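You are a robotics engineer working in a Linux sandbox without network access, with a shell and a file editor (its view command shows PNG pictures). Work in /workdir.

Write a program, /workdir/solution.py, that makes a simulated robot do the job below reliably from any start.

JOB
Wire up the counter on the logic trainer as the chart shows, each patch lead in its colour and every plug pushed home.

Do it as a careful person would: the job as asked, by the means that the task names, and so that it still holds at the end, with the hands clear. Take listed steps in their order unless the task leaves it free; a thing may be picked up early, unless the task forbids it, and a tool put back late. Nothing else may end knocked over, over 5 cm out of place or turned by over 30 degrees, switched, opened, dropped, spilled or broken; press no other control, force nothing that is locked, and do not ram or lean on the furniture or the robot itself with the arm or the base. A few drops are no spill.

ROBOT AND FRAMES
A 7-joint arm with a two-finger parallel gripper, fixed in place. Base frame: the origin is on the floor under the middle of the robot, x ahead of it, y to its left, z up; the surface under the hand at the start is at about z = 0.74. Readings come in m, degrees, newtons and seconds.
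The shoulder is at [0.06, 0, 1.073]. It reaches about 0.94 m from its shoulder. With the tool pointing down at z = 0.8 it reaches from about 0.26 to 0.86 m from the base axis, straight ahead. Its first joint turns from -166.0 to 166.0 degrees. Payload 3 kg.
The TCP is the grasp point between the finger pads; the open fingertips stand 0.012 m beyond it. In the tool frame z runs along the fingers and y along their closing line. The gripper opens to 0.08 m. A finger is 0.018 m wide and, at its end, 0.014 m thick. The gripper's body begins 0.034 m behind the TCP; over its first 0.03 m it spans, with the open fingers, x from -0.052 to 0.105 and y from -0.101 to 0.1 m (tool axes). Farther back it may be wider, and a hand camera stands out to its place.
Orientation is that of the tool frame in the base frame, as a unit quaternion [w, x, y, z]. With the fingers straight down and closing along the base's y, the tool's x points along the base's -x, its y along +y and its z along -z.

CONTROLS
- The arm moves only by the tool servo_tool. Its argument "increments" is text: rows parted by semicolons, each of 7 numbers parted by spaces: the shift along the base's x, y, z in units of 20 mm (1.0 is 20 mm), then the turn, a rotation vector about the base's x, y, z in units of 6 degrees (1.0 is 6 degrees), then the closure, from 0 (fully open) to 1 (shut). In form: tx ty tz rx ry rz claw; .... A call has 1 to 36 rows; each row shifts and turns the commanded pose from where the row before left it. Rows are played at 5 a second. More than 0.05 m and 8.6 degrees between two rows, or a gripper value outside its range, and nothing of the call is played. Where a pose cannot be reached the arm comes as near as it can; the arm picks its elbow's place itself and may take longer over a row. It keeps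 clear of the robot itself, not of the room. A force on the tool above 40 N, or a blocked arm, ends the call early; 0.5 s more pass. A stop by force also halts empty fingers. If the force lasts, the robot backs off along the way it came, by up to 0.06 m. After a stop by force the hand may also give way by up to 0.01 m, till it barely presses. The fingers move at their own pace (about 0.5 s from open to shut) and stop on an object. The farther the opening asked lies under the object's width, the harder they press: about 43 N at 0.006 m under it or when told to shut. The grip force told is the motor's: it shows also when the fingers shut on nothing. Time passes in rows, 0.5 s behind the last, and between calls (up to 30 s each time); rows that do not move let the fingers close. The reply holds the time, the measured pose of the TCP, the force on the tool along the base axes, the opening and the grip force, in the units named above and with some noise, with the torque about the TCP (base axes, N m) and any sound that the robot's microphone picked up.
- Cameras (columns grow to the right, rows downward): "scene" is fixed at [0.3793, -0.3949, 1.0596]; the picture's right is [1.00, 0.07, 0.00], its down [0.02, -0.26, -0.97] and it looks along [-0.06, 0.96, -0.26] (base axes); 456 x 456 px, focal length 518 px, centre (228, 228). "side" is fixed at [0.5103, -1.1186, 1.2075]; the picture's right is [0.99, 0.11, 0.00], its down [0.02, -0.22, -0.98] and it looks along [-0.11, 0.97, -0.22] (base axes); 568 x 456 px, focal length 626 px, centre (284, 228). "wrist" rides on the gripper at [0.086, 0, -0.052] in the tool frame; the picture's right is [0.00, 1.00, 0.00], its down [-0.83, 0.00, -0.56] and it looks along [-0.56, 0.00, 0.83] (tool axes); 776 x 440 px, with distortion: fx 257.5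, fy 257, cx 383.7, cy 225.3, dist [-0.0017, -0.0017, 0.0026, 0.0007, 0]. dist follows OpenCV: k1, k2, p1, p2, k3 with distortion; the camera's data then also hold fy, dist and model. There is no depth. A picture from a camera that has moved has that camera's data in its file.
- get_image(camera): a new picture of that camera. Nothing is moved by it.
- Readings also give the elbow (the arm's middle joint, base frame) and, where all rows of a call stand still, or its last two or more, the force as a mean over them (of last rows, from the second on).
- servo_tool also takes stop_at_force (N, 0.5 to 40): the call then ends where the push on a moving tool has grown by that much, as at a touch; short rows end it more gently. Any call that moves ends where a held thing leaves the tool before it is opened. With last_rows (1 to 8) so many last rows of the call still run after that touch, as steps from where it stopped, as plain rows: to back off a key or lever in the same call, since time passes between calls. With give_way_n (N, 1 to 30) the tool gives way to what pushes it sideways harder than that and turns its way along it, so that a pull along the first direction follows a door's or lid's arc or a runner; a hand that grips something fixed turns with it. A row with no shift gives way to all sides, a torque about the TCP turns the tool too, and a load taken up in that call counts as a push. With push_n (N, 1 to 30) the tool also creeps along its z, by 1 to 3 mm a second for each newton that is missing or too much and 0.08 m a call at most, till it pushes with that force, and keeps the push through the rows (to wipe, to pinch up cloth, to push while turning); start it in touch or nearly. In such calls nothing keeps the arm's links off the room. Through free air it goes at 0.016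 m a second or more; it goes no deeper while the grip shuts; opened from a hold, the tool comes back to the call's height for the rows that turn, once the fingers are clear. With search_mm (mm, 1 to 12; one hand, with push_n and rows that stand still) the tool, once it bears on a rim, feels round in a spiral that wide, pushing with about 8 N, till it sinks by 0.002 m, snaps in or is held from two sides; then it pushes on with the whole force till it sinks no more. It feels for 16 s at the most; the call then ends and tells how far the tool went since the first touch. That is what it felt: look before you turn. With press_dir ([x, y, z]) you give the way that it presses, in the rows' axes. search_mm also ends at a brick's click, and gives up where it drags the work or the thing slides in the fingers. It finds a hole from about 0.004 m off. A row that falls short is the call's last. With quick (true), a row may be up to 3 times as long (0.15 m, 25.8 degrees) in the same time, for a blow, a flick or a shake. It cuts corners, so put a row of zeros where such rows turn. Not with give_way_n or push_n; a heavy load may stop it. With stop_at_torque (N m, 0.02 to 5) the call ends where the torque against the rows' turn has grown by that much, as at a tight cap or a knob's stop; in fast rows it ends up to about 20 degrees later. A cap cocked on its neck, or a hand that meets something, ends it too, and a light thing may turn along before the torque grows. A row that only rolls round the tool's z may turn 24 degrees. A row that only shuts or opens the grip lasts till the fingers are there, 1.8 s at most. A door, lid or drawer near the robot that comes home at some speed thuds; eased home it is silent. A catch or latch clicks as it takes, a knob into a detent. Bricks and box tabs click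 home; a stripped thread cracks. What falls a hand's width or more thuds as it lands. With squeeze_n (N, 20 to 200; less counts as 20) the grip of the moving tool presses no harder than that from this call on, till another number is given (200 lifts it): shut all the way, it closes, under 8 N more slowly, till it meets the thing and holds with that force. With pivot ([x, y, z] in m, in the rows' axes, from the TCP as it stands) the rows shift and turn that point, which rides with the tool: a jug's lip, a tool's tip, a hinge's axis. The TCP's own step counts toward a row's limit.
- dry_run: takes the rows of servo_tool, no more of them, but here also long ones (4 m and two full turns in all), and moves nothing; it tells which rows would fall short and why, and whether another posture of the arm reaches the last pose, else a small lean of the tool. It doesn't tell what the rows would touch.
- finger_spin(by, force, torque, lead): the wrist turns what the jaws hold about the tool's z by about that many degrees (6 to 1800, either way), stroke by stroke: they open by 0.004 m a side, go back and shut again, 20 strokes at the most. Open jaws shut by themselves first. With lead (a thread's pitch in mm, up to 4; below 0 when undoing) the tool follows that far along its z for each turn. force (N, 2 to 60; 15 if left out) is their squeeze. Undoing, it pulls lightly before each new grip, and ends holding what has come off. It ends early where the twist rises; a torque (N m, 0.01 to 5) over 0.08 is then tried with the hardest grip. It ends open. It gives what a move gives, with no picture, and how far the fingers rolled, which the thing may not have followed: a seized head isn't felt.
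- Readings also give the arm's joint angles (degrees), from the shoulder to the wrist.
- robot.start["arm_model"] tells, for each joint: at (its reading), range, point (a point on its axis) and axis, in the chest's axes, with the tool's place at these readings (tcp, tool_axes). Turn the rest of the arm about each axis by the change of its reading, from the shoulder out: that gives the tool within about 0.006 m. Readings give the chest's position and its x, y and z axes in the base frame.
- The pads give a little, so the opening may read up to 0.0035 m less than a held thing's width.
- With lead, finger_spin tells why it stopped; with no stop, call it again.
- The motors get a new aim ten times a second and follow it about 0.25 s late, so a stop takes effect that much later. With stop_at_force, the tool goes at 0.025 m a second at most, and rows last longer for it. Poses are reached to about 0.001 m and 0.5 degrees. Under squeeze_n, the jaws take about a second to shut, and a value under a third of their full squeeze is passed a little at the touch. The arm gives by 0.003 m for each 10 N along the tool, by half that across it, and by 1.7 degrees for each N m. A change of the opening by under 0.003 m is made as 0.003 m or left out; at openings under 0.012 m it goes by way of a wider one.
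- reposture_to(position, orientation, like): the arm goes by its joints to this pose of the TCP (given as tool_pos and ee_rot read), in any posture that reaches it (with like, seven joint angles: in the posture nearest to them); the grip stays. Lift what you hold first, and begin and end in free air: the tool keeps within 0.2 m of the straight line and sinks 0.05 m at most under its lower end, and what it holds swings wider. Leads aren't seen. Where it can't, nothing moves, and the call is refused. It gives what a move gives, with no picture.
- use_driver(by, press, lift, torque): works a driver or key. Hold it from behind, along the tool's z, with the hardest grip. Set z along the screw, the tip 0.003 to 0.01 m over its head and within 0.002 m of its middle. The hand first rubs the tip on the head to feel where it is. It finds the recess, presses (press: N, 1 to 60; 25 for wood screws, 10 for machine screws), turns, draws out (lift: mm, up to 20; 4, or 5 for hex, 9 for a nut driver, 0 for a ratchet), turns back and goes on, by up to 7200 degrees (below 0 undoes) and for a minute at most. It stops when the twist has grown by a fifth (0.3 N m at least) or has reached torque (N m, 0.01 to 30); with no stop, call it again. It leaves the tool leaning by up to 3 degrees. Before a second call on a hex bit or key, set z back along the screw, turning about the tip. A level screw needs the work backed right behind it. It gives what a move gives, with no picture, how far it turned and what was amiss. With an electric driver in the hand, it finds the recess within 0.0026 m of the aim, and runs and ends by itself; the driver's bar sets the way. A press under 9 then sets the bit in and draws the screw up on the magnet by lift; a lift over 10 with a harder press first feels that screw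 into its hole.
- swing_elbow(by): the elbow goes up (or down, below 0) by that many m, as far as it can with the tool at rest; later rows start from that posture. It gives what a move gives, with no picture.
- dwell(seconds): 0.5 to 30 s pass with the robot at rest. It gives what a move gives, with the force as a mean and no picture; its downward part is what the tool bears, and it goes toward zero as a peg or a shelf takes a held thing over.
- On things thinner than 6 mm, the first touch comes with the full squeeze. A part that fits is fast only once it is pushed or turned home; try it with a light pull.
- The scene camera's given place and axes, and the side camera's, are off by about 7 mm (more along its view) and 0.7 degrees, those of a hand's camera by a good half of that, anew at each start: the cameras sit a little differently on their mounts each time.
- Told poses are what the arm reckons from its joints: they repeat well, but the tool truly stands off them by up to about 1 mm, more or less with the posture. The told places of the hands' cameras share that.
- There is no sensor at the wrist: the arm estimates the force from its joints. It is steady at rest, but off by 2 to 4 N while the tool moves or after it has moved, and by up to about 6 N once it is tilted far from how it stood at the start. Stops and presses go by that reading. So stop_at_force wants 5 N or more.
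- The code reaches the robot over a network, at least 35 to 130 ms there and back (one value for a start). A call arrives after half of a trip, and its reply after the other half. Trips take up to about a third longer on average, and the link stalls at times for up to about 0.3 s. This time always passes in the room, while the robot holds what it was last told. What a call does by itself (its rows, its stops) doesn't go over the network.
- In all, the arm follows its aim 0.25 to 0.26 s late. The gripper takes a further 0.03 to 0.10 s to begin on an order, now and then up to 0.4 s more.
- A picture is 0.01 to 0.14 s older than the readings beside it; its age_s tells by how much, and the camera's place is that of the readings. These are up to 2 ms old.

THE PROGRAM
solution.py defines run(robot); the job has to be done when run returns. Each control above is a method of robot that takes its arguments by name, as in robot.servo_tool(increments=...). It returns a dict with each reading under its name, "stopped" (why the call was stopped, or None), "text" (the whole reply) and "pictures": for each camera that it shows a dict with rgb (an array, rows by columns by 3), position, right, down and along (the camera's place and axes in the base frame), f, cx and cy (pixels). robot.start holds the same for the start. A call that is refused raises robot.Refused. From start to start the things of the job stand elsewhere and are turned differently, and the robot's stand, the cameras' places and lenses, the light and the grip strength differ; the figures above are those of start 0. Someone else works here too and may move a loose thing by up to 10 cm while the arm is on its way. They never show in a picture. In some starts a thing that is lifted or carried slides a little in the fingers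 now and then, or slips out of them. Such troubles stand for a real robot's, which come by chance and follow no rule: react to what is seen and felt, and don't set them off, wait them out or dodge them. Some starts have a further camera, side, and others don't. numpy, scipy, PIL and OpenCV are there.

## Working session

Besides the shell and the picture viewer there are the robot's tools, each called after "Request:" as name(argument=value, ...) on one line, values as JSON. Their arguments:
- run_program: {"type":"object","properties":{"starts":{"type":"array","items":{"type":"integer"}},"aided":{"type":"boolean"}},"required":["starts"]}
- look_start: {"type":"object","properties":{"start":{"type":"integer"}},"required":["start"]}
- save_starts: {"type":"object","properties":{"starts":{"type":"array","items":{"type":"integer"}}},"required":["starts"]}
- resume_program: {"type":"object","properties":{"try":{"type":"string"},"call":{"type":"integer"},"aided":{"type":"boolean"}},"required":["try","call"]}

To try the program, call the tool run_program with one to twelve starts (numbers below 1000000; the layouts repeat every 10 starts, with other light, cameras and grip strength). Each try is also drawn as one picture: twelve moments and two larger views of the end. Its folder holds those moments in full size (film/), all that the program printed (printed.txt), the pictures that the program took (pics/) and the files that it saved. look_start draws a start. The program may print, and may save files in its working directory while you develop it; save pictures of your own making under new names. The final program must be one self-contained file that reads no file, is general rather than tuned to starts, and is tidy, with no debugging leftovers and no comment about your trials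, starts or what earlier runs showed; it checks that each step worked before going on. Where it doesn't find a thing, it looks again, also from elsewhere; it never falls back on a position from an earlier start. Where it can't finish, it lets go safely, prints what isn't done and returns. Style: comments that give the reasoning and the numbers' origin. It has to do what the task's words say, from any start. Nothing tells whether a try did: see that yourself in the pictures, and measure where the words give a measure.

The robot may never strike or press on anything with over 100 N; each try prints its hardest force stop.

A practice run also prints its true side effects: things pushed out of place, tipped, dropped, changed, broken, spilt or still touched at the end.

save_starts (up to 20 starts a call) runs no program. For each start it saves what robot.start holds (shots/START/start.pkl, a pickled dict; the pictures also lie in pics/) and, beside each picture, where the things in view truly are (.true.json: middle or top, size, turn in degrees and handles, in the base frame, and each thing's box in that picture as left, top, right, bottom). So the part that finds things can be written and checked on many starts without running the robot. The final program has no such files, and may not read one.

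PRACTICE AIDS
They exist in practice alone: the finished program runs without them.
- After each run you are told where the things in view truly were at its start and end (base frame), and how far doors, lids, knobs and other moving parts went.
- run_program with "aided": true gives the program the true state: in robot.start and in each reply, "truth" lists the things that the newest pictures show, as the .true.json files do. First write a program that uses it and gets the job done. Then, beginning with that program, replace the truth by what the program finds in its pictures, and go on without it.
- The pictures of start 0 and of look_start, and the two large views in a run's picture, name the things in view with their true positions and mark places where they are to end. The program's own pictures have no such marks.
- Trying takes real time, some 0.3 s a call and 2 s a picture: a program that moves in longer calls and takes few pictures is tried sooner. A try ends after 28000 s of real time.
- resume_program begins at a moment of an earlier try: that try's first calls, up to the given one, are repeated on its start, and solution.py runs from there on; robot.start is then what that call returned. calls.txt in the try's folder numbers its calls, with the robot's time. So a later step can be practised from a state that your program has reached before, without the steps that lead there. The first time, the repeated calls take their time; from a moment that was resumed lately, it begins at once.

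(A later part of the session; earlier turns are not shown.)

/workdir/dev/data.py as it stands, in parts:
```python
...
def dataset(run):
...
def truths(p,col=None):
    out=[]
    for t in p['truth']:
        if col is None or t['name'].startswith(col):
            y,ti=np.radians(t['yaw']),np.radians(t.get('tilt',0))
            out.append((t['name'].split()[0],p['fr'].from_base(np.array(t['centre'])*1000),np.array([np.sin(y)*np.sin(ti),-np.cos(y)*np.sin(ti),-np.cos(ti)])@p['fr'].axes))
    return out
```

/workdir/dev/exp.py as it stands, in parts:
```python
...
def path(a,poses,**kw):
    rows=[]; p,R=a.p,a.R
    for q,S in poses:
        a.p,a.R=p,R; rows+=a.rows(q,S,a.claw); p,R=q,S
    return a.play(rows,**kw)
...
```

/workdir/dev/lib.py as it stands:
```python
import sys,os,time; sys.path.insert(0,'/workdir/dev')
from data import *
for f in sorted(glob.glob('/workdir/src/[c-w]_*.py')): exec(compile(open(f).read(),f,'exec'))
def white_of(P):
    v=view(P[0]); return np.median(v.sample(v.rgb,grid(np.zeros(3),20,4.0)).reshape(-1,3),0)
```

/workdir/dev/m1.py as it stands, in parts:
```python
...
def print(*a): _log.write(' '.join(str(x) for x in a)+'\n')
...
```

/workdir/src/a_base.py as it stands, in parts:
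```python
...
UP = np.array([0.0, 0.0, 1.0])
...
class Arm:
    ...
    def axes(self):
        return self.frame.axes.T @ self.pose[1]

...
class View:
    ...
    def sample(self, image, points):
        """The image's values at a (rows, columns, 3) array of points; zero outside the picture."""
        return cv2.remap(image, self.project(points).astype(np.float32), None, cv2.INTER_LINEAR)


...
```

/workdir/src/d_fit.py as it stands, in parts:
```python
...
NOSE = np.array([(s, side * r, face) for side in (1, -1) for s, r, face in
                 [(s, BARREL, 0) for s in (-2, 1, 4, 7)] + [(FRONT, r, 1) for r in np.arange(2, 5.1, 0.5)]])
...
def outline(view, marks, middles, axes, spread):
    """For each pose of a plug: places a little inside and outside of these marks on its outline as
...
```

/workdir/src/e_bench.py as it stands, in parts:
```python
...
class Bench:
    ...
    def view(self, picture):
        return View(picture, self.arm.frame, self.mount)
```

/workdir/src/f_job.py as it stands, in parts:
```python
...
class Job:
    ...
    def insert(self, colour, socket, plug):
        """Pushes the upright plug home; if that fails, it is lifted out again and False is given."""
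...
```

View /workdir/view/out.png

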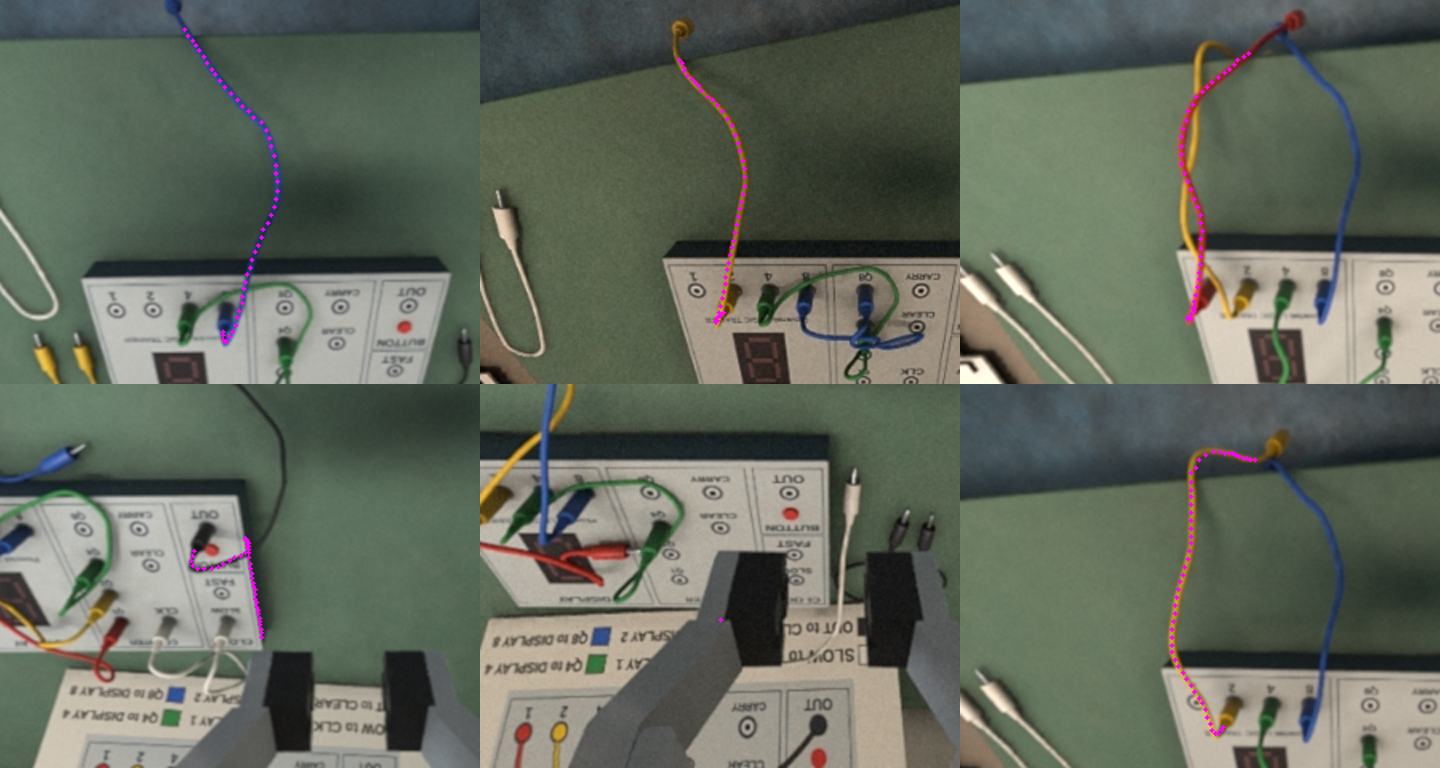

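```bash
cd /workdir; cat > dev/t18.py <<'E'
import sys; sys.path.insert(0,'/workdir/dev')
from lib import *
def scores(v,place,axes,z,x0):
    shift,aside=(a.ravel() for a in np.meshgrid(np.arange(-5,5.05,0.1),np.arange(-1.8,1.9,0.15)))
    mid=np.column_stack([x0+shift,aside,0*shift+z])
    i,o,_,_=outline(v,NOSE,place+mid@axes.T,np.tile(axes@UP,(len(mid),1)),0.9)
    im=cv2.GaussianBlur(v.rgb.astype(np.float32),(0,0),0.8)
    return mid,np.sqrt(np.linalg.norm(v.sample(im,i)-v.sample(im,o),axis=2))
rows=[]; rs=np.random.default_rng(0)
for s in range(30,40):
    P=[p for p in dataset(f'/workdir/runs/017_start{s}') if p['cam']=='wrist']
    for a,b in zip(P,P[1:]):
        if a['tag'][1]=='upright' and b['tag'][1]=='hover':
            T=[[ ((c-p['place'])@p['axes'],np.degrees(np.arccos(min(1,abs(d[2]))))) for _,c,d in truths(p,p['tag'][0]) if np.linalg.norm(c-p['place'])<30] for p in (a,b)]
            if not(T[0] and T[1]) or T[1][0][1]>7: continue
            c=(T[0][0][0]+T[1][0][0])/2; x0=c[0]+rs.normal(0,1.5)
            m,sa=scores(view(a),a['place'],a['axes'],c[2],x0); _,sb=scores(view(b),b['place'],b['axes'],c[2],x0)
            r=[m[k.mean(1).argmax()]-c for k in (sa,sb,sa+sb,np.minimum(sa,sb))]
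            rows.append((s,a['tag'][0],b['n'],np.array(r)[:,:2]))
E=np.array([r[3] for r in rows]); print(len(E)); print('med',np.median(E,0).round(2).tolist()); print('std',E.std(0).round(2).tolist())
for s in range(30,40): print(s,np.median([r[3][2] for r in rows if r[0]==s],0).round(1),end='; ')
print()
for r in rows:
    if np.ptp(r[3][:,0])>1 or np.ptp(r[3][:,1])>0.8: print(r[:3],r[3].T.round(1).tolist())
E
python3 dev/t18.py
```

```text
119
med [[0.47, 0.2], [0.42, 0.19], [0.46, 0.15], [0.42, 0.21]]
std [[0.95, 0.51], [1.22, 0.5], [0.78, 0.48], [0.86, 0.51]]
30 [ 0.4 -0.3]; 31 [ 0.6 -0.4]; 32 [1.9 0.2]; 33 [-0.1 -0.2]; 34 [0.1 0.2]; 35 [1.  0.4]; 36 [-0.1  0.1]; 37 [0.2 0.2]; 38 [-0.3  0.3]; 39 [1.1 0.1]; 
(32, 'white', 539) [[1.6, 2.7, 2.0, 2.5], [-0.3, -0.4, -0.4, -0.4]]
(32, 'white', 576) [[3.6, 2.3, 2.0, 2.2], [1.1, 0.3, 0.2, 0.2]]
(34, 'yellow', 276) [[0.9, 5.1, 0.6, 0.5], [-0.3, -0.3, -0.3, -0.3]]
(34, 'white', 480) [[0.8, 4.5, 0.6, 0.5], [0.7, 0.9, 0.7, 0.3]]
(34, 'white', 494) [[0.5, 6.0, 0.3, 0.1], [0.4, 0.4, 0.4, 0.3]]
(35, 'white', 465) [[-0.1, 2.6, -0.2, 1.6], [-0.1, -0.2, -0.2, 0.1]]
(36, 'red', 379) [[-1.8, 1.6, -1.9, -2.0], [-0.0, 0.3, -0.0, -0.0]]
(38, 'green', 53) [[0.5, 0.7, 0.6, 0.4], [-0.5, 0.1, 0.1, 0.5]]
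(39, 'green', 105) [[5.6, 1.2, 1.2, 0.8], [-0.6, -0.1, -0.1, 0.3]]
(39, 'red', 427) [[1.1, 3.7, 1.1, 2.4], [0.2, 0.2, 0.1, 0.2]]
(39, 'red', 441) [[0.9, -1.3, 0.5, -0.7], [-0.0, -0.8, -0.2, -0.5]]
(39, 'red', 455) [[1.2, -3.9, 1.1, -1.0], [0.2, -0.5, 0.2, -0.1]]
```

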